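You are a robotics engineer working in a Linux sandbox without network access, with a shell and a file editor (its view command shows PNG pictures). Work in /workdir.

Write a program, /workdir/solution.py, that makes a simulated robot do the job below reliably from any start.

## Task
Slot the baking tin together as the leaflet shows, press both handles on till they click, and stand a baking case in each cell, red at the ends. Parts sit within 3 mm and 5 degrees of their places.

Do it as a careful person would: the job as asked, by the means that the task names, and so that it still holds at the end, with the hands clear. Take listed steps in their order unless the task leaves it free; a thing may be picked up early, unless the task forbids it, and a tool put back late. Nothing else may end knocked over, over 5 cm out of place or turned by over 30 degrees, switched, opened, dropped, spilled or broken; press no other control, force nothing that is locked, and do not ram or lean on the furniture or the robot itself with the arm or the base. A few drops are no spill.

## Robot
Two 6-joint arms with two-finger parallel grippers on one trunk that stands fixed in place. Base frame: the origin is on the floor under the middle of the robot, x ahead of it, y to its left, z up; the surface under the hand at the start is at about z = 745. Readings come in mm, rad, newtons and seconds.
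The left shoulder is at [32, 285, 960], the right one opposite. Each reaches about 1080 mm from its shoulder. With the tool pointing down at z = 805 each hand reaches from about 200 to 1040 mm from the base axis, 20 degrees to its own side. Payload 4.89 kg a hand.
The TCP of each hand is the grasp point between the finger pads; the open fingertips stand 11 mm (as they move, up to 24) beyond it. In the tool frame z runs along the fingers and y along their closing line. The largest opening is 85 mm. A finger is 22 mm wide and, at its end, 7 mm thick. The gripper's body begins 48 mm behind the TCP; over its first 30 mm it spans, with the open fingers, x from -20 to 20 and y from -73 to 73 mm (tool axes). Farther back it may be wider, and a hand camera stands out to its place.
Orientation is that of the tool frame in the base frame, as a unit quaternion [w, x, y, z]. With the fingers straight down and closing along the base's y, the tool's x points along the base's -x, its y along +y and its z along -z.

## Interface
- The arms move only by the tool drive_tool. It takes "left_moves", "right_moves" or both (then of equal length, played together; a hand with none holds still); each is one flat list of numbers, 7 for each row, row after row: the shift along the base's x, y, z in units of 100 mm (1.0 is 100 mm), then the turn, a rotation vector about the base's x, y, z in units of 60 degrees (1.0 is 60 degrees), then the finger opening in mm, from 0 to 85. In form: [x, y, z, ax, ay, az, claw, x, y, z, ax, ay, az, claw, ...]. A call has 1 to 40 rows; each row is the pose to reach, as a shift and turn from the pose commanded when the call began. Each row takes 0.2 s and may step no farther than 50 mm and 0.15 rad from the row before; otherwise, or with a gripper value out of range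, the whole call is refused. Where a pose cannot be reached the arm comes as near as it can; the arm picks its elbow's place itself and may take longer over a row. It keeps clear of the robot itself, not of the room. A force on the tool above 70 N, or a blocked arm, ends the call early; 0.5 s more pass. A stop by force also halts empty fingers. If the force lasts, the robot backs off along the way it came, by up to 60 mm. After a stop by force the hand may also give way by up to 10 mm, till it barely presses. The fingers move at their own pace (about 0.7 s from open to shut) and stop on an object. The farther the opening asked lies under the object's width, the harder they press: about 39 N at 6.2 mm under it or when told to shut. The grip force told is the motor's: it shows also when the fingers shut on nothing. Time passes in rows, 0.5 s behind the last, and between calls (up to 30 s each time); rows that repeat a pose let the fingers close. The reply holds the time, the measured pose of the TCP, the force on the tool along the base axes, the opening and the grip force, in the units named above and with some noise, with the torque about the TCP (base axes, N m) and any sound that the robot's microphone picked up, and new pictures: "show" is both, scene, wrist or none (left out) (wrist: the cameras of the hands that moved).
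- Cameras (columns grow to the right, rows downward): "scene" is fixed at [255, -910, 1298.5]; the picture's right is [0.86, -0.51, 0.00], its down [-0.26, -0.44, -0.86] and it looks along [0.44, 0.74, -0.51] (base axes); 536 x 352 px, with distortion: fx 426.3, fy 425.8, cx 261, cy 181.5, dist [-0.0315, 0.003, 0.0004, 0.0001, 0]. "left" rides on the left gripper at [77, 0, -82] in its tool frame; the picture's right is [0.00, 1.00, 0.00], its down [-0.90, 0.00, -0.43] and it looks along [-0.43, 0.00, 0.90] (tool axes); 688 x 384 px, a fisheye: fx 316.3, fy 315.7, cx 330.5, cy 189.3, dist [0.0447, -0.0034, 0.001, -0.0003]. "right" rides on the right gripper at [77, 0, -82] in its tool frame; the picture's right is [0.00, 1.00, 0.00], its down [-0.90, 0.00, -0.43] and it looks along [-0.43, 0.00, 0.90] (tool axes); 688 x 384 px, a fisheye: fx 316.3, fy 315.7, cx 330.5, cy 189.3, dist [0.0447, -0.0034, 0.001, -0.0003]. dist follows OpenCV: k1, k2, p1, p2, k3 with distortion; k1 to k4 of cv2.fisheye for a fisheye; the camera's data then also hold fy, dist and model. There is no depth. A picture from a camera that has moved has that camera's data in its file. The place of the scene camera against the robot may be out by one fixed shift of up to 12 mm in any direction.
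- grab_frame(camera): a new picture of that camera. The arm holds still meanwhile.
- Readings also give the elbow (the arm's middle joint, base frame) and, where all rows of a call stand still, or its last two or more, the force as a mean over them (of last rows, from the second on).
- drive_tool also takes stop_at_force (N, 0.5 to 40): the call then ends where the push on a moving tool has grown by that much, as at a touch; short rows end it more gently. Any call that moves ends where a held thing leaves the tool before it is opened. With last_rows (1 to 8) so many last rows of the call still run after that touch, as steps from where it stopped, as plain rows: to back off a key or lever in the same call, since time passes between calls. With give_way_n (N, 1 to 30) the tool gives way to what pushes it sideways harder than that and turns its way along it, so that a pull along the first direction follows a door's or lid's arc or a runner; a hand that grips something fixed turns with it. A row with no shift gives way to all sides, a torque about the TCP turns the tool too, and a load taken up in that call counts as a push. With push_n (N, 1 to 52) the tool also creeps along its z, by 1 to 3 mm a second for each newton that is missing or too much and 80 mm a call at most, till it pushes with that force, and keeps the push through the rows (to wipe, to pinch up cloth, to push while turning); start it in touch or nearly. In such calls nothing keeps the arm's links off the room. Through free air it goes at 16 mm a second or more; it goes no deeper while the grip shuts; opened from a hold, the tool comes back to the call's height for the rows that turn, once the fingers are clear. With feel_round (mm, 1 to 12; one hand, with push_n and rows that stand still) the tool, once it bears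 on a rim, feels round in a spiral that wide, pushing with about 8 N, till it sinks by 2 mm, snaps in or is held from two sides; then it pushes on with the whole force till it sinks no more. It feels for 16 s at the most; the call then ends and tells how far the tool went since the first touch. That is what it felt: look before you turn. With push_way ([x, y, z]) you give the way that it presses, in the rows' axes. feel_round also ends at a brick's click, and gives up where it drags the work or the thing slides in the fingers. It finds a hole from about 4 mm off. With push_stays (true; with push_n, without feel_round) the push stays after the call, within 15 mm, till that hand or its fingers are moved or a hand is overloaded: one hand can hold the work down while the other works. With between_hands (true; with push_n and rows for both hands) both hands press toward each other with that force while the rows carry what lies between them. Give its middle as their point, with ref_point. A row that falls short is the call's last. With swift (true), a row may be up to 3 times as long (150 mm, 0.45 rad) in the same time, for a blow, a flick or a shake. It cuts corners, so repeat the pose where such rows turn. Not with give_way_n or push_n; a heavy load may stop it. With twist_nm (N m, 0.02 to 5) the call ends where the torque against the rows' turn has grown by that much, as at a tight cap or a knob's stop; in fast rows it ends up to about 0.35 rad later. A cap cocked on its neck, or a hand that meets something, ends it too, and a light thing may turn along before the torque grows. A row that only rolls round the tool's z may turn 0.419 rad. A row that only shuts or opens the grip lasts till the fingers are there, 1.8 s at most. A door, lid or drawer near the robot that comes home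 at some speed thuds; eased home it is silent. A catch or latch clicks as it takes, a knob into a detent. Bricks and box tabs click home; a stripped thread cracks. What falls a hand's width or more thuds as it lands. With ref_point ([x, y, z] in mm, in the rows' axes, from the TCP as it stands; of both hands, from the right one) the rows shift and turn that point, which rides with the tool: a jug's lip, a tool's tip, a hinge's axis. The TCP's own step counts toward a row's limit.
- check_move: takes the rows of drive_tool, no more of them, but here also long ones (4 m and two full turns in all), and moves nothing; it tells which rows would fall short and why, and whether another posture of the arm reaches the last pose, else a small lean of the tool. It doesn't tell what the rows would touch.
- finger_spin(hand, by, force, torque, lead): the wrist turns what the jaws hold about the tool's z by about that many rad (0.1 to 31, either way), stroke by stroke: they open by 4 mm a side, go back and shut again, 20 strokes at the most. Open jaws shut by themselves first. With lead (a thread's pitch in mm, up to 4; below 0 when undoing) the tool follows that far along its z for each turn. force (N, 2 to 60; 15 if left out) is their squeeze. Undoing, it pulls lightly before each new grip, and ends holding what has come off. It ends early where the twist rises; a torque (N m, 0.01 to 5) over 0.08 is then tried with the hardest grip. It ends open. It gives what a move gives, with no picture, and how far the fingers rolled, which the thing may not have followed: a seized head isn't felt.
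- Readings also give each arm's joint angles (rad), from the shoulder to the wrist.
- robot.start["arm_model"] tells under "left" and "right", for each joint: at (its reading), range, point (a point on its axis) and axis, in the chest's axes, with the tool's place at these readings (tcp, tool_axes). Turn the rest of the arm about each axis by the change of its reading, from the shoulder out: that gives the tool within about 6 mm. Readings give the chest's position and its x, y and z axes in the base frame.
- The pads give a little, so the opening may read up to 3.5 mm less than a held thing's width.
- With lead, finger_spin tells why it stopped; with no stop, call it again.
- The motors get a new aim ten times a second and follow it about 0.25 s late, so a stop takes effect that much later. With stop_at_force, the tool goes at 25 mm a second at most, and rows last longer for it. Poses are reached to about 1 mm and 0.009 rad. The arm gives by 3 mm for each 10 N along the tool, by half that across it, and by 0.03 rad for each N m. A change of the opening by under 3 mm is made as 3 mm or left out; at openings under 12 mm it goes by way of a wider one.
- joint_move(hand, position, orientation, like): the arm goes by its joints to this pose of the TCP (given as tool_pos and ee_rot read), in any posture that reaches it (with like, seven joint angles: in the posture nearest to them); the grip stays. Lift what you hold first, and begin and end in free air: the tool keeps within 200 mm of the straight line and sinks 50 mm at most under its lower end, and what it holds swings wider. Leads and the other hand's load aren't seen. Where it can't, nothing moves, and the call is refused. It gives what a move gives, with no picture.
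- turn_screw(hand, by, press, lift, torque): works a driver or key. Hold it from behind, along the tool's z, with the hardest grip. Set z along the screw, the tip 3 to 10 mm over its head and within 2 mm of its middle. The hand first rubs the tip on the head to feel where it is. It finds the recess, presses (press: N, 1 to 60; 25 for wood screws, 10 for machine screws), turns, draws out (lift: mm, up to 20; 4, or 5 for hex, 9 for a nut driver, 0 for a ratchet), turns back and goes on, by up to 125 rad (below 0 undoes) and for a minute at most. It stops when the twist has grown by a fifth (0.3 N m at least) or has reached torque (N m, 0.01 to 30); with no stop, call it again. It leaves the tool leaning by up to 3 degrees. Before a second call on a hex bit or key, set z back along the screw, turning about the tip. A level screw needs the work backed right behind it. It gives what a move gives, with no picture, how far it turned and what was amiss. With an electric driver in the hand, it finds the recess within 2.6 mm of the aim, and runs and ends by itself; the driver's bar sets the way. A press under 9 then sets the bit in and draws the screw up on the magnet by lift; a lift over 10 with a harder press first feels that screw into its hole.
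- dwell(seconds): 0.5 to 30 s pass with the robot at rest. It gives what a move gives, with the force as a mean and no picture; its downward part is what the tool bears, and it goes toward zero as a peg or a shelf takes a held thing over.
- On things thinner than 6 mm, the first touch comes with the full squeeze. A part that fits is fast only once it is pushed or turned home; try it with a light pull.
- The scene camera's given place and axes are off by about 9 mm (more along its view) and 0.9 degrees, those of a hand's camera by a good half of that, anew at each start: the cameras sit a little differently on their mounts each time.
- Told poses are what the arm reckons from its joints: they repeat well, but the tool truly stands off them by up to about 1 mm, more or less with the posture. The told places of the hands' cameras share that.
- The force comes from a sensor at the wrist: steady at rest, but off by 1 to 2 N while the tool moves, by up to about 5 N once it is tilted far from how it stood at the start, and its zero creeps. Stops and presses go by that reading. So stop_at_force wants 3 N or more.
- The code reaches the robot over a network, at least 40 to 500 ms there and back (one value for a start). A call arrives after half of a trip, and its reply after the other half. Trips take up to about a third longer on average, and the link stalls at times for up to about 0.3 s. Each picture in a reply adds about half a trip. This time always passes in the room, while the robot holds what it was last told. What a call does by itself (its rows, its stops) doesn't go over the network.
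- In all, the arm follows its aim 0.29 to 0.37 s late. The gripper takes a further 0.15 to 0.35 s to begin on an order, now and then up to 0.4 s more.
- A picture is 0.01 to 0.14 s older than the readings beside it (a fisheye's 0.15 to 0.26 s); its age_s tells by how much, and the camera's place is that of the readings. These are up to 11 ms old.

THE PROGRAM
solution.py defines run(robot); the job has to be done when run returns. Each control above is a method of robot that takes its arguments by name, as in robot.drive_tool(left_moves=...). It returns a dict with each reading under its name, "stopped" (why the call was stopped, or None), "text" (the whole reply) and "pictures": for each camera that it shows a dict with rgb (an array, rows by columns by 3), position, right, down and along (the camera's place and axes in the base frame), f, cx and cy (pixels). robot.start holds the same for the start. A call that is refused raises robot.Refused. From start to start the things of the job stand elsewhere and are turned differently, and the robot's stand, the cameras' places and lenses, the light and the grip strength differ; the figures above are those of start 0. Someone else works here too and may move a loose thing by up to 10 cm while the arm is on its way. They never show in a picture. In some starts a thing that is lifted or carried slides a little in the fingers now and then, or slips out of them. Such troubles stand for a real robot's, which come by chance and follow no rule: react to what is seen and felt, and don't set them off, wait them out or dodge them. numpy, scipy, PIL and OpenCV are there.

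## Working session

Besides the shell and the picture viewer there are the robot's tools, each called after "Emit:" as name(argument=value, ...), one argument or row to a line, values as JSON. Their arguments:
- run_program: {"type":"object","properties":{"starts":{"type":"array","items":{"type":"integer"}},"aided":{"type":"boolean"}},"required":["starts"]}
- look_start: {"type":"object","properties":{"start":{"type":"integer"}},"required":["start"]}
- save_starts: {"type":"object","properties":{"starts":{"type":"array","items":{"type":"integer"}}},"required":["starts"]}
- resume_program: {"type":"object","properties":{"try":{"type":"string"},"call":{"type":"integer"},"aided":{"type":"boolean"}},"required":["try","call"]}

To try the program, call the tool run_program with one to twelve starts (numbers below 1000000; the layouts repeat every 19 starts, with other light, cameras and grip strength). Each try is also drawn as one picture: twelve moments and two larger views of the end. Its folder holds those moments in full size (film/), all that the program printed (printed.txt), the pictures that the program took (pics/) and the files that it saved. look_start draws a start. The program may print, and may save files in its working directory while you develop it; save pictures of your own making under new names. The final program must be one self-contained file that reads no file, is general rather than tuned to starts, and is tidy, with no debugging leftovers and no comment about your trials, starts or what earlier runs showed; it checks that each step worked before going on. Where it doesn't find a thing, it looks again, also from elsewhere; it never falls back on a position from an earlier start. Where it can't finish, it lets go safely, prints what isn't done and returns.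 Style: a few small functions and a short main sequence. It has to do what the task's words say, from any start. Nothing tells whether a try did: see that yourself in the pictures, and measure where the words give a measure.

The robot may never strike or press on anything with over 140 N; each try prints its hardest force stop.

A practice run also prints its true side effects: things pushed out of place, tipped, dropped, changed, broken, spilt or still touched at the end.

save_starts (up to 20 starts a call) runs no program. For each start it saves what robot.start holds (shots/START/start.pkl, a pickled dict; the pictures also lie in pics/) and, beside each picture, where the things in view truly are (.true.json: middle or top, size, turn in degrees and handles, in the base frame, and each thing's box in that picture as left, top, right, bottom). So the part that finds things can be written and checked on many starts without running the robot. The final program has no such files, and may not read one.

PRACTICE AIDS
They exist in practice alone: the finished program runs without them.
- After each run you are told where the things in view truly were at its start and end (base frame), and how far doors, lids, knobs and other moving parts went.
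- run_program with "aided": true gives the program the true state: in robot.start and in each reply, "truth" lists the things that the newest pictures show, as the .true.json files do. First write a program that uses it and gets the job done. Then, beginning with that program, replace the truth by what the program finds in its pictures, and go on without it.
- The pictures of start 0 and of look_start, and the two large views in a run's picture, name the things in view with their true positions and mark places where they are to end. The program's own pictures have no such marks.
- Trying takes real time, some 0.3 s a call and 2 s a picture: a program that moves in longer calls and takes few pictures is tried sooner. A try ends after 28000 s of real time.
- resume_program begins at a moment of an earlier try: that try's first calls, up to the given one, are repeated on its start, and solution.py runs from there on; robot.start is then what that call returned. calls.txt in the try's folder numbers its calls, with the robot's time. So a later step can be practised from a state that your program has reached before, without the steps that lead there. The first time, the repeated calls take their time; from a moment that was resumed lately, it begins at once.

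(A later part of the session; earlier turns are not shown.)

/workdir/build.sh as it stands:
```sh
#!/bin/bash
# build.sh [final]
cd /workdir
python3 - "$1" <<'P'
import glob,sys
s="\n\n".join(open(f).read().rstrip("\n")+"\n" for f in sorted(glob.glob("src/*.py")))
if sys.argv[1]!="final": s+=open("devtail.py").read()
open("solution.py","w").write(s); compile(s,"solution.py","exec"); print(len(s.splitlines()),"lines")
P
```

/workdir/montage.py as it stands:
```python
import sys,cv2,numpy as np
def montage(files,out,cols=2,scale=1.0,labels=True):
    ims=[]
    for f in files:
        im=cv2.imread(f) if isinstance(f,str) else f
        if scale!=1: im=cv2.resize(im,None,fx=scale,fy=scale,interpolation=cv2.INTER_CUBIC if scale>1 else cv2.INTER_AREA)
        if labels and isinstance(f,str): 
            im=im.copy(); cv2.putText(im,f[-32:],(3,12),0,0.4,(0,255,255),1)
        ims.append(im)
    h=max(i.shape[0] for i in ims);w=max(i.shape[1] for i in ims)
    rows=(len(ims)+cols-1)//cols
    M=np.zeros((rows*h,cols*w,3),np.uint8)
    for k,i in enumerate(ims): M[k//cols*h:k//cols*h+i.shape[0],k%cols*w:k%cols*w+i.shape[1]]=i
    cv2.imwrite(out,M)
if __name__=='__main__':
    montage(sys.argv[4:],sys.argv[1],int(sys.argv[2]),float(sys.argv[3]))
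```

```bash
cd /workdir; cat src/e_bench.py src/f_task.py devtail.py dev.py
```

```text
# ---------------------------------------------------------------- what stands where

def facing(yaw, period=180):
    """The equivalent heading nearest to straight ahead."""
    return (yaw + period / 2) % period - period / 2


def overview(hand):
    """Pictures of this hand's half of the table."""
    hand.claw, tool, views = OPEN, pointing(-90 * hand.sign, -20), []
    for x, y in ((650, 500), (520, 380), (660, 250), (520, 120), (660, -20)):
        hand.travel(shift(*((x, y * hand.sign, 1150) - (tool @ hand.camera)[:3, 3])) @ tool, 1040)
        views.append(hand.picture())
    return views


def calibrate(hand):
    """Find how the camera sits on the tool, from the fingers and from views round the tin's base; gives the base's pose."""
    for attempt in range(3):
        found = find(overview(hand), BASE, [np.eye(4)], [TABLE], 6)
        if not found or found[0][1] < 0.42:
            continue
        base, camera = found[0][0], hand.camera
        angles = (310, 0, 15), (290, 80, -5), (330, 0, -25), (290, -80, -5)
        views = [hand.look(carry(base, (0, 0, 13)), *angle, 0) for angle in angles]
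        poses = [fit([view], BASE, [upright(base)], UPRIGHT)[0] for view in views]
        seeds = [shift(*offset) for offset in grid(*[range(-12, 13, 4)] * 3)]
        for _ in range(2):
            fingers, _ = fit([View(v.picture, np.eye(4), camera, None, v.white) for v in views], FINGERS, seeds, FREE)
            poses = [refine([view], BASE, pose, FREE)[0] for view, pose in zip(views, poses)]
            camera, base, miss = fitted_camera(views, poses, inv(camera) @ fingers)
            views = [View(v.picture, v.tool, camera, v.gap, v.white) for v in views]
            poses, seeds = [base] * len(views), [np.eye(4)]
        shares = [refine([view], BASE, base, FLAT)[1] for view in views]
        note("calibrated", hand.side, ps(base), miss, np.array(shares))
        if miss < 0.5 and min(shares) > 0.4:
            tints = np.concatenate([sample(np.dstack((*v.tints(), v.clear)), v.project(carry(base, BASE.body))) for v in views])
            hand.camera, hand.white = camera, hand.white + np.median(tints[(tints[:, 2] < 5.45) & (tints[:, 3] > 0.9), :2], 0)
            return base
    raise Trouble("the tin's base was not found")


def rests_of(model):
    """The ways in which a part can rest on a level top."""
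    return [np.eye(4), turn("x", 86 if model in CASES else 90)]


def seeds_at(model, pose):
    """Poses from which to start fitting a part that was seen roughly there."""
    if model in PLATES:
        return [pose @ shift(x) for x in (-8, 0, 8)]
    axes = pose[:2, :3] * (1, 1, 1) if model in CASES else pose[:2, :1]
    x, y = axes[:, norm(axes, axis=0).argmax()]
    spot = shift(*middle(model, pose)) @ turn("z", np.degrees(np.arctan2(y, x)))
    tips = [turn("x", angle) @ shift(*-model.boxes[0].mean(0)) for angle in (0, 22, 88)]
    offsets = grid((-7, 0, 7), (-7, 0, 7), (-7, 0, 7))
    return [pose] + [spot @ shift(*offset) @ twin @ tip for offset in offsets for twin in twins(model) for tip in tips]


def overlap(one, other):
    """Whether two sightings, each (model, pose), take up the same room."""
    return any((abs(carry(inv(a[1]), middle(*b)) - a[0].boxes[0].mean(0)) < np.ptp(a[0].boxes[0], axis=0) / 2 + 7).all()
               for a, b in ((one, other), (other, one)))


class Bench:
    """The hands, the tin as built so far, and where loose parts were seen."""

    def __init__(self, robot):
        readings = dict(robot.start)
        self.hands = [Hand(robot, side, readings) for side in ("left", "right")]
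        self.tin, self.pose, self.loose, self.snags = BASE, shift(z=TABLE), [], np.zeros((0, 3))

    def set_up(self):
        for hand in self.hands:
            self.pose = calibrate(self.use(hand))

    @property
    def table(self):
        return self.pose[2, 3]

    def other(self, hand):
        return self.hands[hand is self.hands[0]]

    def use(self, hand):
        self.other(hand).park()
        return hand

    def hand_for(self, part, goal):
        """The hand on the part's side, unless the other reaches both poses much more easily."""
        def stretch(hand):
            far = [norm(pose[:2, 3] - hand.shoulder[:2]) for pose in (part, goal)]
            return far[0] + 10 * max(max(far) - 830, 0)
        return self.use(min(self.hands, key=stretch))

    def height(self, hand):
        """The TCP's height at which the hand and its load pass over everything."""
        points = carry(hand.held, hand.load.edges[:, 0]) if hand.load else np.zeros((1, 3))
        return self.table + CLEAR + max(24, points[:, 2].max())

    def survey(self, wanted):
        """Look over the whole table for the wanted kind of part and for those that stand round it."""
        views = [view for hand in self.hands for view in overview(self.use(hand))]
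        self.loose = []
        for model in PLATES[PLATES.index(wanted):] if wanted in PLATES else (HANDLE, *CASES):
            rests, lifts = (rests_of(model)[:1], [BOARD]) if model in PLATES else (rests_of(model), [0, BOARD])
            for pose, share in find(views, model, rests, self.table + np.array(lifts), 20):
                inside = (abs(carry(inv(self.pose), middle(model, pose))[:2]) < (130, 70)).all()
                if share > 0.42 and not inside and not any(overlap((model, pose), seen) for seen in self.loose if seen[0] is model):
                    self.loose.append((model, pose))
                    note("  seen", model.name, ps(pose), share)

    def inspect(self, hand, model, pose):
        """Look closely at a sighting; gives the true poses of the parts of that kind there, and of their neighbours."""
        hand.claw = OPEN
        yaw = facing(heading(pose)) if model in PLATES else 0
        spot = shift(*middle(model, pose)) @ turn("z", yaw)
        views = [hand.look(carry(spot, (0, y, 0)), 235, yaw, 0, self.height(hand)) for y in (-45, 45)]
        close = [seen for seen in self.loose if seen[1] is pose
                 or model not in PLATES and norm(middle(*seen) - spot[:3, 3]) < 100]
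        self.loose = [seen for seen in self.loose if not any(seen is other for other in close)]
        found = []
        for kind, rough in close:
            exact, share = loose_fit(views, kind, seeds_at(kind, rough))
            note("  close", kind.name, ps(exact), share)
            if share > 0.52 and not any(overlap((kind, exact), seen) for seen in found):
                found.append((kind, exact))
        self.loose = found + [seen for seen in self.loose if not any(overlap(seen, other) for other in found)]
        return [exact for kind, exact in found if kind is model]

    def obstacles(self, pose):
        """Points on everything known, save the part at that pose."""
        things = [seen for seen in self.loose if seen[1] is not pose] + [(self.tin, self.pose)]
        return np.concatenate([self.snags] + [carry(at, model.edges[:, 0]) for model, at in things])

    def watch_tin(self, hand, stand):
        """Measure the tin's pose from the tool pose stand (in the tin's frame), following it if it has been moved."""
        for attempt in range(4):
            hand.travel(self.pose @ stand, self.height(hand))
            view, before = hand.picture(), self.pose
            self.pose, share = fit([view], self.tin, [before], UPRIGHT, hand.screens(), (3, 1.5, 1))
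            note("  tin", ps(self.pose), share)
            if share < 0.45:
                views = [hand.look(before[:3, 3] + (-30, y, 0), 380, 0, 0, self.height(hand)) for y in (-50, 50)]
                steps = grid(range(-120, 121, 8), range(-120, 121, 8), [0], [0], [0], np.radians(range(-60, 61, 4)))
                self.pose, share = fit(views, self.tin, nudged(before, steps), FLAT, hand.screens())
                note("  tin sought", ps(self.pose), share)
                self.pose = self.pose if share > 0.4 else before
            elif norm(self.pose[:3, 3] - before[:3, 3]) < 10:
                return view
        raise Trouble("the tin was not found")
# ---------------------------------------------------------------- taking parts

@dataclass
class Grasp:
    tool: np.ndarray    # in the part's frame
    width: float
    from_top: bool

    @property
    def opening(self):
        return self.width + (18 if self.width < 5 else 10)


def grasps_of(model):
    """The ways to hold a part: from its top, as it is put in, or from a side, as it lies."""
    aside = turn("x", 90) @ DOWN
    if model in CASES:
        top, sides = (shift(z=CASE_HEIGHT - 10.5), CASE_WIDTH), [(shift(0, 11, 12) @ aside @ ACROSS, 42.5)]
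    elif model is HANDLE:
        top, sides = (shift(z=BAR[2] + 0.8), GRIP[1]), [(shift(x, 4.5, 4) @ aside, BAR[2]) for x in (-56, 56)]
    else:
        off = POST_Y / 2 if model is SHORT_DIVIDER else 0
        top = shift(off, 0, PLATE_HEIGHT - 20), 3.0
        sides = [(shift(x, 0.8, 22) @ aside, PLATE_HEIGHT) for x in (off - 44, 44 - off)]
    ways = [(top[0] @ DOWN, top[1], True)] + [(*side, False) for side in sides]
    return [Grasp(twin @ tips @ roll @ shift(z=-fingertip(width)), width, from_top)
            for tips, width, from_top in ways for twin in twins(model) for roll in (np.eye(4), turn("z", 180))]


def hand_boxes(gap):
    """Blocks that cover the fingers, the gripper's body and the camera."""
    return np.concatenate([gripper_boxes(gap), [[(-40, -40, -240), (40, 40, -78)], [(0, -25, -120), (105, 25, -65)]]])


def room(tool, gap, points):
    """How far the hand keeps from the nearest of the points."""
    boxes = hand_boxes(gap)
    return (abs(carry(inv(tool), points)[:, None] - boxes.mean(1)) - np.ptp(boxes, axis=1) / 2).max(2).min()


def awkwardness(tool, grasp, points):
    """Low for a grasp from above with the camera towards the robot and room round the fingers."""
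    tilt, yaw = np.degrees(norm(swing_of(tool))), abs(yaw_of(tool))
    return tilt + yaw / 20 + 3 * max(yaw - 97, 0) + 20 * (not grasp.from_top) - 6 * min(room(tool, grasp.opening, points), 6)


def close_on(hand, model, pose, grasp):
    """Shut the fingers on a part at that pose."""
    hand.grip(grasp.width - 3 if model in CASES else 0)
    note("  grip", hand.gap, hand.readings[hand.side + "_gripper_force"], hand.readings[hand.side + "_contact_force"])
    if not hand.holding or abs(hand.gap - grasp.width) > 4.5:
        hand.grip(grasp.opening)
        raise Trouble(f"the fingers missed the {model.name}")
    hand.load, hand.held = model, inv(grasp.tool)
    seen = inv(hand.pose) @ pose
    hand.held[[0, 2], 3] = seen[[0, 2], 3]


def pick(bench, hand, model, pose, grasp):
    """Come down on a part, check that it is still there, grip it and lift it."""
    hand.claw = OPEN
    above = pose @ grasp.tool @ shift(z=-40)
    above[2, 3] = max(above[2, 3], bench.height(hand) - 12)
    hand.arrive(above, bench.height(hand))
    again, share = refine([hand.picture()], model, pose, FLAT)
    note("  pick", ps(pose), "again", ps(again), share, "top" if grasp.from_top else "side", round(yaw_of(above)))
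    if share < 0.35:
        raise Trouble(f"the {model.name} is no longer there")
    tool = again @ grasp.tool
    hand.grip(grasp.opening)
    hand.go(tool @ shift(z=-40), pace=20)
    if hand.feel(tool, 5, 4) > 3:
        tips = [(0, side * (hand.gap / 2 + 4), fingertip(hand.gap)) for side in (-1, 1)]
        bench.snags = np.r_[bench.snags, carry(hand.pose, tips)]
        raise Trouble(f"something is in the way of the fingers at the {model.name}")
    close_on(hand, model, again, grasp)
    hand.go(shift(z=bench.height(hand) - hand.aim[2, 3]) @ hand.aim, pace=10)


def hand_over(bench, giver):
    """Pass a part that is held from its side to the other hand, which takes it from its top; gives that hand."""
    model, taker = giver.load, bench.other(giver)
    up = giver.held[:3, 2]
    yaw = -90 * giver.sign - np.degrees(np.arctan2(-up[1], -up[0]))
    spot = shift(bench.pose[0, 3] - 40, np.clip(giver.aim[1, 3], -200, 200), bench.table + 140)
    giver.arrive(spot @ turn("x", -45 * giver.sign) @ pointing(yaw), bench.table + 140)
    pose = giver.pose @ giver.held
    points = carry(giver.pose, np.concatenate([grid(*np.linspace(*box, 6).T) for box in hand_boxes(giver.gap)]))
    grasp = min((g for g in grasps_of(model) if g.from_top), key=lambda g: awkwardness(pose @ g.tool, g, points))
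    tool = pose @ grasp.tool
    taker.claw = OPEN
    taker.arrive(tool @ shift(z=-70), bench.table + 190)
    view = taker.picture()
    seen, share = fit([view], model, [pose], FREE, [(giver.pose, hand_boxes(giver.gap))], (3, 1.5, 1, 1))
    note("  handover", yaw, yaw_of(tool), room(tool, grasp.opening, points), step_between(pose, seen), share)
    taker.grip(grasp.opening)
    if taker.feel(tool, 5, 4) > 3:
        raise Trouble(f"the {taker.side} hand could not take the {model.name}")
    close_on(taker, model, pose, grasp)
    giver.grip(giver.gap + 14)
    giver.go(giver.aim @ shift(z=-70), pace=15)
    giver.park()
    return taker


def fetch(bench, model, place):
    """Find a loose part of this kind and take it from its top; gives the hand that holds it."""
    for attempt in range(3):
        while rough := [pose for kind, pose in bench.loose if kind is model]:
            hand = bench.hand_for(rough[0], bench.pose @ place)
            choices = [(awkwardness(pose @ grasp.tool, grasp, points), pose, grasp)
                       for pose in bench.inspect(hand, model, rough[0]) for points in [bench.obstacles(pose)]
                       for grasp in grasps_of(model)]
            if choices:
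                cost, pose, grasp = min(choices, key=lambda choice: choice[0])
                note("  cost", cost)
                bench.loose = [seen for seen in bench.loose if seen[1] is not pose]
                pick(bench, hand, model, pose, grasp)
                return hand if grasp.from_top else hand_over(bench, hand)
        bench.survey(model)
    raise Trouble(f"no {model.name} was found")


# ---------------------------------------------------------------- putting parts in

def tool_at(bench, hand, place):
    """The tool's pose, in the tin's frame, that has its load at that place with the fingers across the tin."""
    def cost(tool):
        return abs(yaw_of(bench.pose @ tool)) + 500 * abs((inv(place) @ tool)[0, 1])
    return min((place @ twin @ inv(hand.held) for twin in twins(hand.load)), key=cost)


def check_load(hand, view):
    """Measure how a handle or case sits in the fingers."""
    own = View(view.picture, np.eye(4), hand.camera, view.gap, view.white)
    held, share = fit([own], hand.load, [hand.held @ shift(z=z) for z in (-6, -3, 0)], [0, 2, 4, 5], blurs=(5, 3, 1.5, 1, 1))
    note("  held", step_between(hand.held, held) * [1, 1, 1, 57, 57, 57], share)
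    if share > 0.45 and hand.load not in PLATES:
        hand.held = held


def lower(bench, hand, place):
    """Lower the load into its place, trying a little to either side where it lands on an edge."""
    model = hand.load
    goal = bench.pose @ tool_at(bench, hand, place)
    entry = 11 if model is HANDLE else PEG_TOP + 2 if model in PLATES else 72
    hand.arrive(shift(z=entry + 8) @ goal, 0)
    for x, y in ((0, 0), (1.3, 0), (-1.3, 0), (0, 1.3), (0, -1.3), (2.6, 0), (-2.6, 0)):
        aim = goal @ shift(x, y)
        hand.go(shift(z=entry) @ aim, pace=10)
        short = hand.feel(shift(z=-3) @ aim, 4 if model in CASES else 8, 1 if model is HANDLE else 2) - 3
        note("  lowered", short, step_between(goal, hand.pose)[:3], hand.readings[hand.side + "_contact_force"], sounds(hand))
        if model is HANDLE or model in PLATES and 2.5 < short < 30:
            short = hand.feel(shift(z=-12) @ aim, 38 if model is HANDLE else 16, 1) - 12
            note("  pushed", short, step_between(goal, hand.pose)[:3], hand.readings[hand.side + "_contact_force"], sounds(hand))
        if short < (4 if model is HANDLE else 10):
            return
        hand.go(shift(z=entry) @ aim, pace=10)
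    raise Trouble(f"the {model.name} does not go into its place")


def sounds(hand):
    return [line for line in hand.readings["text"].splitlines() if "sound" in line or "click" in line or "heard" in line]


def put_in(bench, hand, place):
    tool = tool_at(bench, hand, place)
    stand = shift(z=bench.height(hand) - bench.table - tool[2, 3]) @ tool @ shift(40)
    check_load(hand, bench.watch_tin(hand, stand))
    lower(bench, hand, place)
    hand.grip(hand.gap + (8 if hand.load in CASES else 14))
    hand.go(shift(z=25) @ hand.aim, pace=10)


def seated(bench, hand, model, place):
    """Whether a look from above shows the part at its place."""
    hand.go(shift(z=max(bench.height(hand) - hand.aim[2, 3], 0)) @ hand.aim)
    hand.claw = OPEN
    yaw = facing(heading(bench.pose @ place)) - heading(bench.pose)
    view = bench.watch_tin(hand, shift(*place[:2, 3], 150) @ pointing(yaw) @ shift(10, 25))
    goal = bench.pose @ place
    pose, share = fit([view], model, [goal], UPRIGHT if model in PLATES else FREE, [(bench.pose, bench.tin.boxes)], (3, 1.5, 1))
    off = step_between(place, inv(bench.pose) @ pose)
    note("  seated", off * [1, 1, 1, 57, 57, 57], share)
    return True


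def install(bench, model, place):
    for attempt in range(4):
        note(model.name, place[:3, 3], bench.hands[0].readings["time"])
        try:
            hand = fetch(bench, model, place)
            put_in(bench, hand, place)
            if seated(bench, hand, model, place):
                bench.tin = joined(bench.tin, model, place)
                return
        except Trouble as trouble:
            print(trouble)
            for hand in bench.hands:
                if hand.load:
                    raise
            bench.loose = []
    raise Trouble(f"the {model.name} could not be put in")


def run(robot):
    bench = Bench(robot)
    bench.set_up()
    for model, place in STEPS:
        install(bench, model, place)
    for hand in bench.hands:
        hand.park()


# ---- DEV ONLY
import pickle as _pickle, time as _time, traceback as _tb, json as _json, glob as _glob
_run = run
np.set_printoptions(precision=2, suppress=True, linewidth=160)
LOG = []
def ps(p): return '(%.1f %.1f %.1f y%.1f l%.1f)' % (*p[:3, 3], heading(p), lean(p))
def note(*a): print('%3d' % (len(LOG) - 1), *[round(float(x), 2) if isinstance(x, (float, np.floating)) else x for x in a])
class _Spy:
    def __init__(self, robot):
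        self._r, self.start, self.Refused = robot, robot.start, robot.Refused
        LOG.append(('start', {}, robot.start))
    def __getattr__(self, name):
        f = getattr(self._r, name)
        def call(**kw):
            r = f(**kw); LOG.append((name, kw, r)); return r
        return call
def run(robot):
    global TRUTH
    TRUTH = robot.start.get('truth')
    t = _time.time()
    try:
        _run(_Spy(robot))
    except Exception:
        print(_tb.format_exc())
    finally:
        _pickle.dump(LOG, open('log.pkl', 'wb'))
        print('calls', len(LOG) - 1, 'real', round(_time.time() - t), 'cpu', round(_time.process_time()))
import pickle,glob,json,time,sys
sys.path.insert(0,"/workdir")
for _f in sorted(glob.glob('/workdir/src/[a-c]_*.py')): exec(compile(open(_f).read(),_f,'exec'))
from montage import montage
np.set_printoptions(precision=2,suppress=True,linewidth=160)
def mountof(v): return nudged(np.eye(4),v)
def toolpose(r,h):
    T=shift(*r[h+'_tool_pos']); q=r[h+'_ee_rot']; T[:3,:3]=Rotation.from_quat([*q[1:],q[0]]).as_matrix(); return T
CAM=shift(77,0,-82); CAM[:3,:3]=Rotation.from_matrix(np.c_[[0,1,0],[-.903,0,-.43],[-.43,0,.903]]).as_matrix()
def fileview(path,mount=np.eye(4),gap=85,white=(-.04,0)):
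    p=json.load(open(path[:-4]+'.json')); p['rgb']=cv2.imread(path)[:,:,::-1].copy()
    T=shift(*p['position']); T[:3,:3]=Rotation.from_matrix(np.c_[p['right'],p['down'],p['along']]).as_matrix()
    return View(p,T@inv(CAM),CAM@mount,gap,white)
def draw(view,items,scale=2,crop=None,g=.7):
    im=(255*(view.picture['rgb'][:,:,::-1]/255.)**g*(0.75+.25*view.clear[...,None])).astype(np.uint8)
    im=cv2.resize(im,None,fx=scale,fy=scale,interpolation=cv2.INTER_CUBIC); allp=[]
    for k,(m,pose) in enumerate(items):
        eye=carry(inv(pose),view.pose[:3,3]); e=m.edges
        e=e[in_sight(e,eye[None])[0]]; e=e[e[:,6].any(1)|~hidden(eye,e[:,0],m.boxes)]
        uv=(view.project(carry(pose,e[:,0]))+.5)*scale-.5; allp.append(uv)
        for u,v in uv: cv2.circle(im,(int(u*16),int(v*16)),10,[(0,255,0),(255,0,255),(255,255,0),(0,128,255)][k%4],-1,cv2.LINE_8,4)
    if crop:
        c=np.concatenate(allp); c=((c.min(0)+c.max(0))/2).astype(int); w,h=crop
        x=np.clip(c[0]-w//2,0,im.shape[1]-w);y=np.clip(c[1]-h//2,0,im.shape[0]-h); im=im[y:y+h,x:x+w]
    return im
def ps(p): return '(%.2f %.2f %.2f | yaw %.2f lean %.2f)'%(*p[:3,3],heading(p),lean(p))
M0={'right':mountof([-1.32,3.69,0.23,-0.0061,0.0021,-0.0068]),'left':mountof([1.04,3.22,5.30,-0.0098,0.0078,0.0045])}
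def truth(s):
    T={}
    for c in ['scene','left','right']:
        for t in json.load(open(f'/workdir/shots/{s%19}/pics/000_{c}.true.json'))['things']: T[(t['name'],tuple(t['centre']))]=t
    return list(T.values())
def toldpose(p):
    T=shift(*p['position']); T[:3,:3]=Rotation.from_matrix(np.c_[p['right'],p['down'],p['along']]).as_matrix(); return T
def logviews(log,tag,h,cam=None,white=(-.04,0)):
    return [View(P[h],toolpose(r,h),CAM if cam is None else cam,r[h+'_finger_gap'],white) for t,P,r in log if t==tag and h in P]
def readlog(d): return pickle.load(open(f'/workdir/runs/{d}/log.pkl','rb'))
def pics(L):
    "list of (call index, side, picture, last reading)"
    out=[]; last=L[0][2]
    for i,(n,kw,r) in enumerate(L):
        if 'left_tool_pos' in r: last=r
        if i: out+=[(i,h,p,last) for h,p in (r.get('pictures') or {}).items()]
    return out
def surveyed(s,h):
    d=pickle.load(open(f'/workdir/runs/007_start{s}/survey.pkl','rb'))[h]
    return [View(p,t,d['camera'],g,d['white']) for p,t,g in d['views']], shift(z=.9)@d['base']
SURVEYS=[0,1,2,3,5,6,8,10,11,13,14,15]
```

```bash
cd /workdir; sed -i 's|np.degrees(np.arctan2(-up\[1\], -up\[0\]))|np.degrees(np.arctan2(up[1], -up[0]))|' src/f_task.py; grep -n "arctan2(up" src/f_task.py; ./build.sh
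```

```text
84:    yaw = -90 * giver.sign - np.degrees(np.arctan2(up[1], -up[0]))
1049 lines
```

Emit:
run_program(
  starts=[1,5,8],
  aided=true,
)

```text
start 1: the program ran to its end; ended at 642 s after 259 calls; force stops 0; side effects: none; picture: runs/008_start1/film.png
truly, at the start (base frame, mm): tin base middle [563.0, -4.0, 773.0], turned 180.0 degrees; long tin wall middle [594.0, 292.0, 777.0], turned -93.0 degrees; long tin wall middle [672.0, 288.0, 777.0], turned -93.0 degrees; short tin wall middle [400.0, 302.0, 777.0], turned -93.0 degrees; short tin wall middle [478.0, 298.0, 777.0], turned -93.0 degrees; long divider middle [633.0, 290.0, 777.0], turned -93.0 degrees; short divider middle [439.0, 300.0, 777.0], turned -93.0 degrees; short divider middle [516.0, 296.0, 777.0], turned -93.0 degrees; short divider middle [555.0, 294.0, 777.0], turned -93.0 degrees; red baking case middle [410.0, -189.0, 783.0], turned 80.0 degrees; red baking case middle [493.0, -305.0, 783.0], turned -90.0 degrees; cream baking case middle [401.0, -278.0, 783.0], turned -127.0 degrees; cream baking case middle [493.0, -195.0, 783.0], turned -175.0 degrees; cream baking case middle [493.0, -390.0, 783.0], turned -90.0 degrees; cream baking case middle [590.0, -235.0, 783.0], turned -91.0 degrees; red baking case middle [415.0, -390.0, 783.0], turned -93.0 degrees
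truly, at the end (base frame, mm): tin base middle [563.0, -4.0, 773.0], turned 180.0 degrees; long tin wall middle [563.0, 57.0, 771.0], turned 180.0 degrees; long tin wall middle [533.0, -37.0, 750.0], turned 172.0 degrees; short tin wall middle [400.0, 302.0, 777.0], turned -93.0 degrees; short tin wall middle [478.0, 298.0, 777.0], turned -93.0 degrees; long divider middle [633.0, 290.0, 777.0], turned -93.0 degrees; short divider middle [439.0, 300.0, 777.0], turned -93.0 degrees; short divider middle [516.0, 296.0, 777.0], turned -93.0 degrees; short divider middle [555.0, 294.0, 777.0], turned -93.0 degrees; red baking case middle [410.0, -189.0, 783.0], turned 80.0 degrees; red baking case middle [493.0, -305.0, 783.0], turned -90.0 degrees; cream baking case middle [401.0, -278.0, 783.0], turned -127.0 degrees; cream baking case middle [493.0, -195.0, 783.0], turned -175.0 degrees; cream baking case middle [493.0, -390.0, 783.0], turned -90.0 degrees; cream baking case middle [590.0, -235.0, 783.0], turned -91.0 degrees; red baking case middle [415.0, -390.0, 783.0], turned -93.0 degrees
-93.0 l0.0) 0.74
193   seen short divider (636.4 346.9 757.4 y-92.8 l0.0) 0.7
193   seen short divider (630.3 231.9 755.1 y-92.8 l0.0) 0.62
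no long wall was found
193 long wall [ 0. 62.  4.] 468.2
215   seen short wall (477.1 296.8 755.0 y87.1 l0.0) 0.73
215   seen short wall (399.3 300.6 754.9 y-92.8 l0.0) 0.71
215   seen short wall (742.2 -89.6 738.5 y-90.9 l0.0) 0.46
215   seen long divider (633.2 289.5 755.3 y-92.9 l0.0) 0.78
215   seen long divider (558.4 351.4 756.0 y-93.1 l0.0) 0.51
215   seen long divider (519.2 353.3 755.2 y86.9 l0.0) 0.51
215   seen short divider (516.0 295.2 755.0 y87.0 l0.0) 0.8
215   seen short divider (555.1 292.7 755.5 y-93.1 l0.0) 0.78
215   seen short divider (437.9 298.6 754.7 y-93.0 l0.0) 0.77
215   seen short divider (636.1 347.0 756.3 y87.1 l0.0) 0.71
215   seen short divider (630.3 231.7 754.7 y87.2 l0.0) 0.7
237   seen short wall (399.4 300.5 754.8 y87.0 l0.0) 0.71
237   seen short wall (477.5 296.5 756.7 y86.9 l0.0) 0.71
237   seen short wall (742.0 -88.5 739.6 y89.3 l0.0) 0.44
237   seen long divider (633.1 289.4 756.3 y87.0 l0.0) 0.77
237   seen long divider (558.5 351.5 757.5 y86.9 l0.0) 0.49
237   seen short divider (516.4 295.2 756.5 y86.9 l0.0) 0.75
237   seen short divider (438.7 298.9 757.0 y-93.1 l0.0) 0.75
237   seen short divider (555.2 293.3 756.8 y87.0 l0.0) 0.72
237   seen short divider (636.2 347.0 758.3 y-92.9 l0.0) 0.69
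237   seen short divider (629.9 231.2 756.5 y-92.8 l0.0) 0.64
259   seen short wall (477.9 296.9 756.3 y-92.8 l0.0) 0.74
259   seen short wall (399.9 301.1 755.4 y-92.8 l0.0) 0.72
259   seen long divider (633.6 290.0 755.5 y-92.9 l0.0) 0.78
259   seen long divider (558.8 351.6 756.4 y86.9 l0.0) 0.51
259   seen long divider (519.6 353.5 755.8 y87.0 l0.0) 0.5
259   seen short divider (516.5 295.1 755.5 y87.1 l0.0) 0.79
259   seen short divider (438.4 298.7 755.6 y87.0 l0.0) 0.76
259   seen short divider (555.4 293.5 755.8 y87.0 l0.0) 0.75
259   seen short divider (636.6 347.5 756.9 y-92.9 l0.0) 0.71
259   seen short divider (630.5 232.3 755.3 y-92.8 l0.0) 0.64
no long wall was found
Traceback (most recent call last):
  File "solution.py", line 1044, in run
    _run(_Spy(robot))
    ~~~~^^^^^^^^^^^^^
  File "solution.py", line 1018, in run
    install(bench, model, place)
    ~~~~~~~^^^^^^^^^^^^^^^^^^^^^
  File "solution.py", line 1011, in install
    raise Trouble(f"the {model.name} could not be put in")
<run_path>.Trouble: the long wall could not be put in

calls 259 real 898 cpu 163

start 5: the program ran to its end; ended at 890 s after 325 calls; force stops 0; side effects: tin handle1 is still touched; picture: runs/008_start5/film.png
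truly, at the start (base frame, mm): tin base middle [502.0, -61.0, 773.0], turned -173.0 degrees; long tin wall middle [594.0, 245.0, 777.0], turned -90.0 degrees; long tin wall middle [672.0, 245.0, 777.0], turned -90.0 degrees; short tin wall middle [399.0, 245.0, 777.0], turned -90.0 degrees; short tin wall middle [477.0, 245.0, 777.0], turned -90.0 degrees; long divider middle [633.0, 245.0, 777.0], turned -90.0 degrees; short divider middle [438.0, 245.0, 777.0], turned -90.0 degrees; short divider middle [516.0, 245.0, 777.0], turned -90.0 degrees; short divider middle [555.0, 245.0, 777.0], turned -90.0 degrees; red baking case middle [413.0, -241.0, 783.0], turned -114.0 degrees; red baking case middle [493.0, -355.0, 783.0], turned -90.0 degrees; cream baking case middle [415.0, -355.0, 783.0], turned -87.0 degrees; cream baking case middle [493.0, -270.0, 783.0], turned -93.0 degrees; cream baking case middle [497.0, -428.0, 783.0], turned 22.0 degrees; cream baking case middle [577.0, -285.0, 783.0], turned -87.0 degrees; red baking case middle [415.0, -440.0, 783.0], turned -93.0 degrees
truly, at the end (base frame, mm): tin base middle [502.0, -63.0, 773.0], turned -174.0 degrees; long tin wall middle [510.0, -125.0, 771.0], turned 6.0 degrees; long tin wall middle [496.0, -2.0, 771.0], turned 6.0 degrees; short tin wall middle [383.0, -77.0, 771.0], turned -84.0 degrees; short tin wall middle [622.0, -50.0, 772.0], turned -83.0 degrees; long divider middle [503.0, -64.0, 771.0], turned -174.0 degrees; short divider middle [445.0, -70.0, 771.0], turned -84.0 degrees; short divider middle [560.0, -57.0, 771.0], turned -84.0 degrees; short divider middle [503.0, -64.0, 771.0], turned -84.0 degrees; red baking case middle [413.0, -241.0, 783.0], turned -114.0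 degrees; red baking case middle [493.0, -355.0, 783.0], turned -90.0 degrees; cream baking case middle [415.0, -355.0, 783.0], turned -87.0 degrees; cream baking case middle [493.0, -270.0, 783.0], turned -93.0 degrees; cream baking case middle [497.0, -428.0, 783.0], turned 23.0 degrees; cream baking case middle [577.0, -285.0, 783.0], turned -87.0 degrees; red baking case middle [415.0, -440.0, 783.0], turned -93.0 degrees
 case (498.1 -428.3 757.2 y-157.7 l0.0) 0.75
283   seen cream baking case (414.7 -355.9 754.3 y92.9 l0.0) 0.69
283   seen cream baking case (577.0 -285.8 755.4 y1.5 l0.0) 0.66
283   seen cream baking case (753.9 -157.1 776.4 y5.5 l83.1) 0.6
283   seen cream baking case (752.7 -104.7 779.1 y4.5 l84.5) 0.54
283   seen red baking case (660.8 -285.2 754.3 y-90.2 l0.0) 0.86
283   seen red baking case (415.8 -440.3 755.4 y84.1 l0.0) 0.82
283   seen red baking case (493.1 -355.3 752.1 y90.4 l0.0) 0.8
283   seen red baking case (412.3 -241.2 753.1 y-114.2 l0.4) 0.78
287   close handle (673.3 -377.4 761.2 y-151.9 l92.7) 0.79
287   close handle (620.2 -455.4 754.1 y0.0 l0.0) 0.72
287   close red baking case (660.4 -284.4 754.2 y90.5 l1.2) 0.79
287   cost -36.0
289   pick (620.2 -455.4 754.1 y0.0 l0.0) again (620.7 -455.2 754.1 y0.1 l0.0) 0.71 top 0
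293   grip 12.0 38.8 [-0.3, -0.5, -0.2]
296   tin (502.2 -61.8 744.4 y-172.8 l0.0) 0.85
296   held [ 0.31  0.   -3.95 -0.02 -4.64 -0.03] 0.7
299   lowered 9.77 [0.51 0.49 9.75] [0.1, 0.1, 0.6] []
300   pushed 4.49 [-0.39  0.99  4.45] [-7.9, -1.1, 35.6] ['heard: snap']
303   lowered 4.68 [-0.59  0.69  4.75] [-0.4, -0.2, -0.5] []
304   pushed 4.66 [-0.69  0.69  4.75] [-9.2, -6.6, 35.1] []
307   lowered 4.86 [ 0.41 -1.11  4.75] [1.1, 0.4, -0.5] []
308   pushed 4.86 [ 0.41 -1.11  4.75] [-1.1, 0.7, 0.8] []
311   lowered 4.73 [0.21 0.09 4.65] [-5.7, -0.7, -3.7] []
312   pushed 4.67 [0.41 0.09 4.65] [-5.6, -1.3, -1.6] []
315   lowered 4.87 [-0.89 -0.51  4.85] [-0.3, -1.3, -2.0] []
316   pushed 4.85 [-0.99 -0.41  4.85] [-0.9, -1.5, 0.4] []
319   lowered 4.61 [-1.29  2.99  4.75] [-0.7, -0.5, -0.5] []
320   pushed 4.57 [-1.29  2.89  4.75] [-10.8, -2.9, 34.8] []
323   lowered 5.0 [ 1.01 -2.31  4.75] [-0.2, -0.6, -0.5] []
324   pushed 4.87 [ 0.91 -2.41  4.65] [-6.3, -2.0, 35.6] []
the handle does not go into its place
Traceback (most recent call last):
  File "solution.py", line 1044, in run
    _run(_Spy(robot))
    ~~~~^^^^^^^^^^^^^
  File "solution.py", line 1018, in run
    install(bench, model, place)
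    ~~~~~~~^^^^^^^^^^^^^^^^^^^^^
  File "solution.py", line 1001, in install
    put_in(bench, hand, place)
    ~~~~~~^^^^^^^^^^^^^^^^^^^^
  File "solution.py", line 978, in put_in
    lower(bench, hand, place)
    ~~~~~^^^^^^^^^^^^^^^^^^^^
  File "solution.py", line 967, in lower
    raise Trouble(f"the {model.name} does not go into its place")
<run_path>.Trouble: the handle does not go into its place

calls 325 real 1391 cpu 137

start 8: the program ran to its end; ended at 1214 s after 517 calls; force stops 0; side effects: none; picture: runs/008_start8/film.png
truly, at the start (base frame, mm): tin base middle [616.0, 1.0, 773.0], turned -91.0 degrees; long tin wall middle [644.0, 300.0, 777.0], turned -89.0 degrees; long tin wall middle [722.0, 302.0, 777.0], turned -89.0 degrees; short tin wall middle [449.0, 296.0, 777.0], turned -89.0 degrees; short tin wall middle [527.0, 297.0, 777.0], turned -89.0 degrees; long divider middle [683.0, 301.0, 777.0], turned -89.0 degrees; short divider middle [488.0, 296.0, 777.0], turned -89.0 degrees; short divider middle [566.0, 298.0, 777.0], turned -89.0 degrees; short divider middle [605.0, 299.0, 777.0], turned -89.0 degrees; red baking case middle [483.0, -129.0, 767.0], turned 165.0 degrees; red baking case middle [546.0, -287.0, 783.0], turned 77.0 degrees; cream baking case middle [429.0, -304.0, 783.0], turned -64.0 degrees; cream baking case middle [544.0, -215.0, 783.0], turned -93.0 degrees; cream baking case middle [544.0, -385.0, 783.0], turned -90.0 degrees; cream baking case middle [639.0, -202.0, 783.0], turned -136.0 degrees; red baking case middle [466.0, -385.0, 783.0], turned -93.0 degrees
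truly, at the end (base frame, mm): tin base middle [616.0, 1.0, 773.0], turned -91.0 degrees; long tin wall middle [678.0, 0.0, 771.0], turned 89.0 degrees; long tin wall middle [554.0, 2.0, 771.0], turned 89.0 degrees; short tin wall middle [613.0, -119.0, 771.0], turned -1.0 degrees; short tin wall middle [618.0, 121.0, 771.0], turned -1.0 degrees; long divider middle [616.0, 1.0, 771.0], turned 89.0 degrees; short divider middle [617.0, 59.0, 771.0], turned -1.0 degrees; short divider middle [615.0, -57.0, 771.0], turned -1.0 degrees; short divider middle [616.0, 1.0, 771.0], turned -1.0 degrees; red baking case middle [649.0, 86.0, 777.0], turned -91.0 degrees; red baking case middle [584.0, 88.0, 777.0], turned 178.0 degrees; cream baking case middle [584.0, 29.0, 777.0], turned 0.0 degrees; cream baking case middle [647.0, -30.0, 777.0], turned 0.0 degrees; cream baking case middle [648.0, 28.0, 777.0], turned -1.0 degrees; cream baking case middle [583.0, -28.0, 777.0], turned -1.0 degrees; red baking case middle [581.0, -87.0, 777.0], turned 0.0 degrees
4.8 y-91.0 l0.0) 0.74
410   seated [-2.68 -2.24  0.48 -2.86  4.76  2.86] 0.63
410 red baking case [-87.5 -31.    4. ] 966.2
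414   close red baking case (546.1 -287.2 752.5 y-11.5 l0.0) 0.72
414   cost -35.43
416   pick (546.1 -287.2 752.5 y-11.5 l0.0) again (546.1 -287.6 752.5 y-13.0 l0.0) 0.73 top -11
420   grip 46.4 4.9 [-0.8, 0.5, 0.9]
423   tin (616.5 0.7 745.2 y-90.8 l0.0) 0.61
423   held [ 0.35  0.   -1.57 -0.06  0.81 -0.18] 0.66
426   lowered -1.04 [ 0.44 -0.07 -1.09] [-0.9, 1.5, 3.9] []
431   tin (616.3 1.3 746.1 y-90.9 l0.0) 0.65
431   seated [ 1.4  -2.94  0.61 -3.63  0.69  1.73] 0.76
431 red baking case [-87.5  31.    4. ] 1012.3
435   close red baking case (476.3 -155.5 764.0 y165.3 l86.1) 0.78
435   cost -8.26
437   pick (476.3 -155.5 764.0 y165.3 l86.1) again (475.9 -155.2 764.0 y165.7 l86.1) 0.63 side 75
441   grip 42.8 13.7 [-1.1, 1.1, 2.7]
445   handover 90.0 -0.12 14.9 [ 0.21 -4.86 -2.88 -0.02  0.04 -0.05] 0.7
448   grip 46.8 6.3 [-1.4, -1.4, -1.0]
453   tin (616.6 1.1 744.7 y-90.9 l0.0) 0.55
453   held [-1.12 -0.    2.47 -0.13  1.69 -0.61] 0.64
456   lowered -1.58 [ 0.67  0.35 -1.79] [-0.4, -1.1, 3.7] []
461   tin (615.2 -2.2 749.1 y-90.9 l0.0) 0.35
465   tin sought (617.1 0.9 744.7 y-91.0 l0.0) 0.66
467   tin (616.6 1.0 744.9 y-91.0 l0.0) 0.55
467   seated [ 0.57 -2.01 -1.24 -3.27  1.09 -0.41] 0.78
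467 red baking case [ 87.5 -31.    4. ] 1100.2
472   close red baking case (466.0 -385.1 752.8 y-2.4 l0.0) 0.72
472   cost -35.88
474   pick (466.0 -385.1 752.8 y-2.4 l0.0) again (466.4 -385.4 752.8 y-3.1 l0.0) 0.7 top -2
478   grip 46.4 6.3 [-0.8, 1.0, 1.3]
481   tin (615.9 1.6 744.5 y-91.0 l0.0) 0.64
481   held [ 0.05  0.   -0.55  0.02  0.93  0.09] 0.6
484   lowered -1.18 [ 0.27  0.16 -1.21] [-1.7, 1.3, 3.7] []
489   tin (619.6 2.7 743.3 y-91.5 l0.0) 0.42
493   tin sought (616.3 0.6 744.5 y-90.9 l0.0) 0.72
495   tin (616.2 1.6 744.8 y-90.8 l0.0) 0.68
495   seated [ 0.57 -2.15 -1.43 -3.26 -0.9  -1.09] 0.82
495 red baking case [87.5 31.   4. ] 1163.5
499   close red baking case (739.0 -251.9 753.0 y103.8 l0.0) 0.69
499   cost -35.31
501   pick (739.0 -251.9 753.0 y103.8 l0.0) again (739.4 -251.7 753.0 y103.4 l0.0) 0.68 top 14
505   grip 46.4 5.2 [-1.5, 0.9, 0.5]
508   tin (615.9 1.7 744.4 y-91.0 l0.0) 0.62
508   held [ 0.83  0.   -0.94 -0.01  1.15  0.03] 0.68
511   lowered -0.65 [ 0.1   0.05 -0.65] [-0.9, 0.5, 0.2] []
516   tin (615.6 1.5 744.2 y-90.9 l0.0) 0.6
516   seated [ 1.09 -0.14 -2.04 -1.52 -2.36 -0.77] 0.7
calls 517 real 1809 cpu 207
```

```bash
cd /workdir; head -60 runs/008_start1/printed.txt; echo ======; grep -v "  seen" runs/008_start5/printed.txt | head -90
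```

```text
 19 calibrated left (563.4 -4.9 745.5 y179.7 l0.0) 0.12 [0.71 0.75 0.7  0.75]
 38 calibrated right (562.9 -4.9 744.6 y179.7 l0.0) 0.11 [0.64 0.75 0.64 0.72]
 38 long wall [  0. -62.   4.] 90.5
 60   seen long wall (594.3 291.0 756.0 y87.0 l0.0) 0.75
 60   seen long wall (672.5 288.0 754.3 y87.1 l0.0) 0.75
 60   seen short wall (477.4 296.8 755.8 y87.1 l0.0) 0.7
 60   seen short wall (669.7 230.6 753.5 y-92.9 l0.0) 0.7
 60   seen short wall (675.2 345.6 757.1 y87.1 l0.0) 0.68
 60   seen short wall (399.1 300.9 753.9 y-92.8 l0.0) 0.68
 60   seen short wall (597.3 347.6 757.0 y-92.9 l0.0) 0.68
 60   seen short wall (591.2 234.0 755.5 y87.3 l0.0) 0.64
 60   seen long divider (633.4 290.0 754.9 y-92.9 l0.0) 0.79
 60   seen long divider (558.4 351.6 756.1 y-93.0 l0.0) 0.49
 60   seen long divider (519.3 353.3 755.4 y87.0 l0.0) 0.49
 60   seen short divider (438.2 298.5 754.9 y87.0 l0.0) 0.77
 60   seen short divider (516.2 295.4 755.3 y-93.0 l0.0) 0.76
 60   seen short divider (555.2 293.1 755.6 y87.0 l0.0) 0.74
 60   seen short divider (636.4 347.9 757.3 y87.2 l0.0) 0.73
 60   seen short divider (630.4 232.1 754.8 y-92.7 l0.0) 0.61
 65   close long wall (594.9 291.7 755.7 y87.1 l0.0) 0.78
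 65   cost -31.64
 67   pick (594.9 291.7 755.7 y87.1 l0.0) again (594.7 292.1 755.7 y87.2 l0.0) 0.9 top 87
 71   grip 2.7 35.5 [0.1, 0.5, 1.0]
 74   tin (563.6 -5.3 745.3 y180.0 l0.0) 0.77
 74   held [-1.73  0.    1.03  0.02 -2.32 -0.1 ] 0.65
 77   lowered 2.6 [-0.07  0.38  2.59] [1.6, 1.6, -0.6] []
 78   pushed 2.59 [-0.07  0.28  2.59] [0.6, 1.8, 1.7] []
 83   tin (563.4 -4.8 746.1 y179.6 l0.0) 0.71
 83   seated [1.62 0.08 1.27 0.   0.   0.07] 0.82
 83 long wall [ 0. 62.  4.] 205.9
 87   close long wall (672.5 287.6 755.5 y87.2 l0.0) 0.74
 87   cost -31.64
 89   pick (672.5 287.6 755.5 y87.2 l0.0) again (672.5 288.2 755.5 y87.1 l0.0) 0.81 top 87
 93   grip 2.7 35.3 [-0.5, -0.1, 1.0]
the long wall slipped out of the fingers
 94 long wall [ 0. 62.  4.] 226.9
115   seen long wall (672.2 287.4 755.6 y-93.0 l0.0) 0.84
115   seen short wall (675.2 345.1 755.8 y-93.0 l0.0) 0.77
115   seen short wall (477.0 296.7 755.2 y87.1 l0.0) 0.76
115   seen short wall (669.3 229.3 754.9 y-93.0 l0.0) 0.74
115   seen short wall (399.1 300.8 754.7 y87.3 l0.0) 0.74
115   seen short wall (636.3 351.5 756.4 y87.3 l0.0) 0.7
115   seen long divider (633.2 289.4 756.2 y87.1 l0.0) 0.79
115   seen long divider (519.0 353.2 755.5 y87.1 l0.0) 0.52
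115   seen long divider (558.2 351.5 756.4 y87.0 l0.0) 0.5
115   seen short divider (515.9 295.0 755.3 y87.1 l0.0) 0.8
115   seen short divider (437.8 299.1 754.4 y-92.8 l0.0) 0.8
115   seen short divider (555.1 293.0 756.1 y87.0 l0.0) 0.76
115   seen short divider (636.1 347.4 756.0 y87.2 l0.0) 0.74
115   seen short divider (630.2 231.5 756.5 y87.2 l0.0) 0.64
120   close long wall (672.7 287.6 755.2 y-93.0 l0.0) 0.75
120   cost -31.65
122   pick (672.7 287.6 755.2 y-93.0 l0.0) again (672.8 288.0 755.2 y-93.1 l0.0) 0.86 top 87
126   grip 2.7 34.7 [0.7, 0.7, 0.1]
the long wall slipped out of the fingers
128 long wall [ 0. 62.  4.] 313.6
149   seen short wall (477.8 297.3 756.3 y87.0 l0.0) 0.75
149   seen short wall (636.2 348.0 758.8 y-92.9 l0.0) 0.72
149   seen short wall (400.1 301.2 756.1 y-92.8 l0.0) 0.7
149   seen long divider (633.3 289.8 756.6 y-92.9 l0.0) 0.8
======
 19 calibrated left (501.6 -60.9 744.8 y-172.9 l0.0) 0.08 [0.75 0.73 0.72 0.76]
 38 calibrated right (501.8 -61.1 745.2 y-172.9 l0.0) 0.11 [0.78 0.76 0.76 0.79]
 38 long wall [  0. -62.   4.] 103.3
 65   close long wall (671.8 244.6 755.5 y-89.9 l0.0) 0.77
 65   cost -31.51
 67   pick (671.8 244.6 755.5 y-89.9 l0.0) again (671.6 244.8 755.5 y-90.1 l0.0) 0.77 top -90
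 71   grip 2.8 34.8 [-0.3, -0.3, 0.4]
 74   tin (501.9 -61.3 743.6 y-172.7 l0.0) 0.81
 74   held [-1.55  0.    1.3  -0.   -1.55 -0.14] 0.68
 77   lowered 2.0 [-0.36  0.27  1.98] [-0.2, 0.3, 0.8] []
 82   tin (502.2 -60.4 744.2 y-173.0 l0.0) 0.73
 82   seated [ 5.77 -0.41  5.04  0.    0.    0.19] 0.73
 82 long wall [ 0. 62.  4.] 236.2
 86   close long wall (593.5 244.8 754.9 y90.1 l0.0) 0.78
 86   cost -31.51
 88   pick (593.5 244.8 754.9 y90.1 l0.0) again (593.5 244.8 754.9 y90.1 l0.0) 0.83 top -90
 92   grip 2.8 34.3 [0.4, 0.1, 0.4]
 95   tin (501.5 -60.3 743.7 y-172.9 l0.0) 0.7
 95   held [ 0.25  0.    1.22 -0.    0.4  -0.12] 0.67
 98   lowered 1.14 [ 0.26 -0.17  1.13] [-0.4, -0.1, 1.4] []
103   tin (501.7 -60.7 744.6 y-172.8 l0.0) 0.68
103   seated [ 0.57 -0.41  0.83  0.    0.   -0.04] 0.72
103 short wall [-120.    0.    4.] 289.1
107   close short wall (476.5 244.6 754.5 y-89.8 l0.0) 0.74
107   cost -31.51
109   pick (476.5 244.6 754.5 y-89.8 l0.0) again (476.3 244.9 754.5 y-89.8 l0.0) 0.75 top -90
113   grip 2.8 33.8 [-0.1, 0.1, 0.8]
the short wall slipped out of the fingers
114 short wall [-120.    0.    4.] 314.9
140   close short wall (476.7 237.8 754.2 y90.0 l0.0) 0.75
140   cost -31.5
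142   pick (476.7 237.8 754.2 y90.0 l0.0) again (476.6 237.9 754.2 y90.0 l0.0) 0.82 top -90
146   grip 2.8 33.6 [0.3, 0.1, 1.0]
149   tin (501.7 -61.3 744.1 y-172.7 l0.0) 0.8
149   held [-11.74   0.    -2.99  -0.01 -10.98  -0.53] 0.5
152   lowered 0.27 [ 0.22 -0.34  0.25] [0.2, 0.0, 0.7] []
157   tin (502.1 -61.4 744.1 y-172.8 l0.0) 0.78
157   seated [-0.29 -1.36  2.87  0.    0.    0.09] 0.73
157 short wall [120.   0.   4.] 430.4
161   close short wall (398.4 244.7 754.4 y-89.9 l0.0) 0.71
161   cost -31.51
163   pick (398.4 244.7 754.4 y-89.9 l0.0) again (398.4 244.9 754.4 y-89.9 l0.0) 0.77 top -90
167   grip 2.8 34.3 [0.3, -0.1, 0.6]
170   tin (501.5 -60.8 744.6 y-172.8 l0.0) 0.79
170   held [-10.7    0.    -0.14   0.    -6.52  -0.4 ] 0.52
173   lowered -0.06 [ 0.05 -0.42 -0.09] [0.3, 0.1, 0.8] []
178   tin (501.5 -60.7 745.0 y-172.9 l0.0) 0.76
178   seated [ 6.08  3.44 -0.38  0.    0.    0.07] 0.4
178 long divider [0. 0. 4.] 482.0
182   close long divider (632.4 244.5 754.8 y90.0 l0.0) 0.8
182   cost -31.5
184   pick (632.4 244.5 754.8 y90.0 l0.0) again (632.7 245.7 754.8 y90.0 l0.0) 0.87 top 90
188   grip 2.8 34.6 [-0.1, -1.1, 0.6]
191   tin (501.9 -61.1 744.2 y-172.8 l0.0) 0.72
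191   held [-5.37  0.   -2.55  0.   -6.64 -0.22] 0.74
194   lowered 0.41 [ 0.2  -0.12  0.4 ] [0.1, -0.1, -0.1] []
199   tin (501.9 -60.7 744.5 y-172.8 l0.0) 0.71
199   seated [ 0.74  0.31  1.42  0.    0.   -0.12] 0.78
199 short divider [-58.   0.   4.] 538.2
203   close short divider (515.8 244.6 754.6 y90.1 l0.0) 0.74
203   cost -31.5
205   pick (515.8 244.6 754.6 y90.1 l0.0) again (515.5 244.8 754.6 y90.0 l0.0) 0.87 top -90
209   grip 2.8 33.8 [0.0, -0.6, 0.9]
212   tin (501.7 -61.4 744.6 y-172.8 l0.0) 0.77
212   held [-2.66  0.    0.57 -0.02 -3.38 -0.13] 0.69
215   lowered -0.01 [ 0.53 -0.01 -0.06] [-0.5, 0.0, 5.2] []
220   tin (501.7 -61.7 744.5 y-172.7 l0.0) 0.78
220   seated [-0.56  0.38  0.75  0.    0.   -0.07] 0.85
220 short divider [0. 0. 4.] 590.2
224   close short divider (554.5 244.5 755.2 y90.0 l0.0) 0.74
224   cost -31.5
226   pick (554.5 244.5 755.2 y90.0 l0.0) again (554.3 245.1 755.2 y89.9 l0.0) 0.84 top -90
230   grip 2.8 34.1 [-0.5, -0.3, 1.3]
233   tin (501.9 -61.3 744.9 y-172.8 l0.0) 0.82
233   held [-2.86  0.    7.73 -0.01 -0.01 -0.24] 0.72
236   lowered 0.29 [ 0.56 -0.07  0.24] [-0.3, -0.4, 0.9] []
241   tin (502.1 -61.3 745.0 y-172.8 l0.0) 0.79
241   seated [-0.7   0.36  0.24  0.    0.    0.02] 0.83
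241 short divider [58.  0.  4.] 642.3
245   close short divider (437.4 244.3 754.2 y90.1 l0.0) 0.75
245   cost -31.5
247   pick (437.4 244.3 754.2 y90.1 l0.0) again (437.0 244.8 754.2 y90.0 l0.0) 0.9 top -90
251   grip 2.8 33.8 [0.4, -0.2, 0.7]
254   tin (502.0 -61.3 745.3 y-172.8 l0.0) 0.83
254   held [-1.22  0.    5.3  -0.    2.44 -0.18] 0.6
257   lowered -0.82 [ 0.22  0.07 -0.83] [-0.4, -0.5, 3.6] []
262   tin (502.0 -61.0 745.2 y-172.8 l0.0) 0.78
262   seated [-0.11  0.32  0.09  0.    0.    0.07] 0.85
262 handle [-120.    0.   48.] 693.7
287   close handle (673.3 -377.4 761.2 y-151.9 l92.7) 0.79
```

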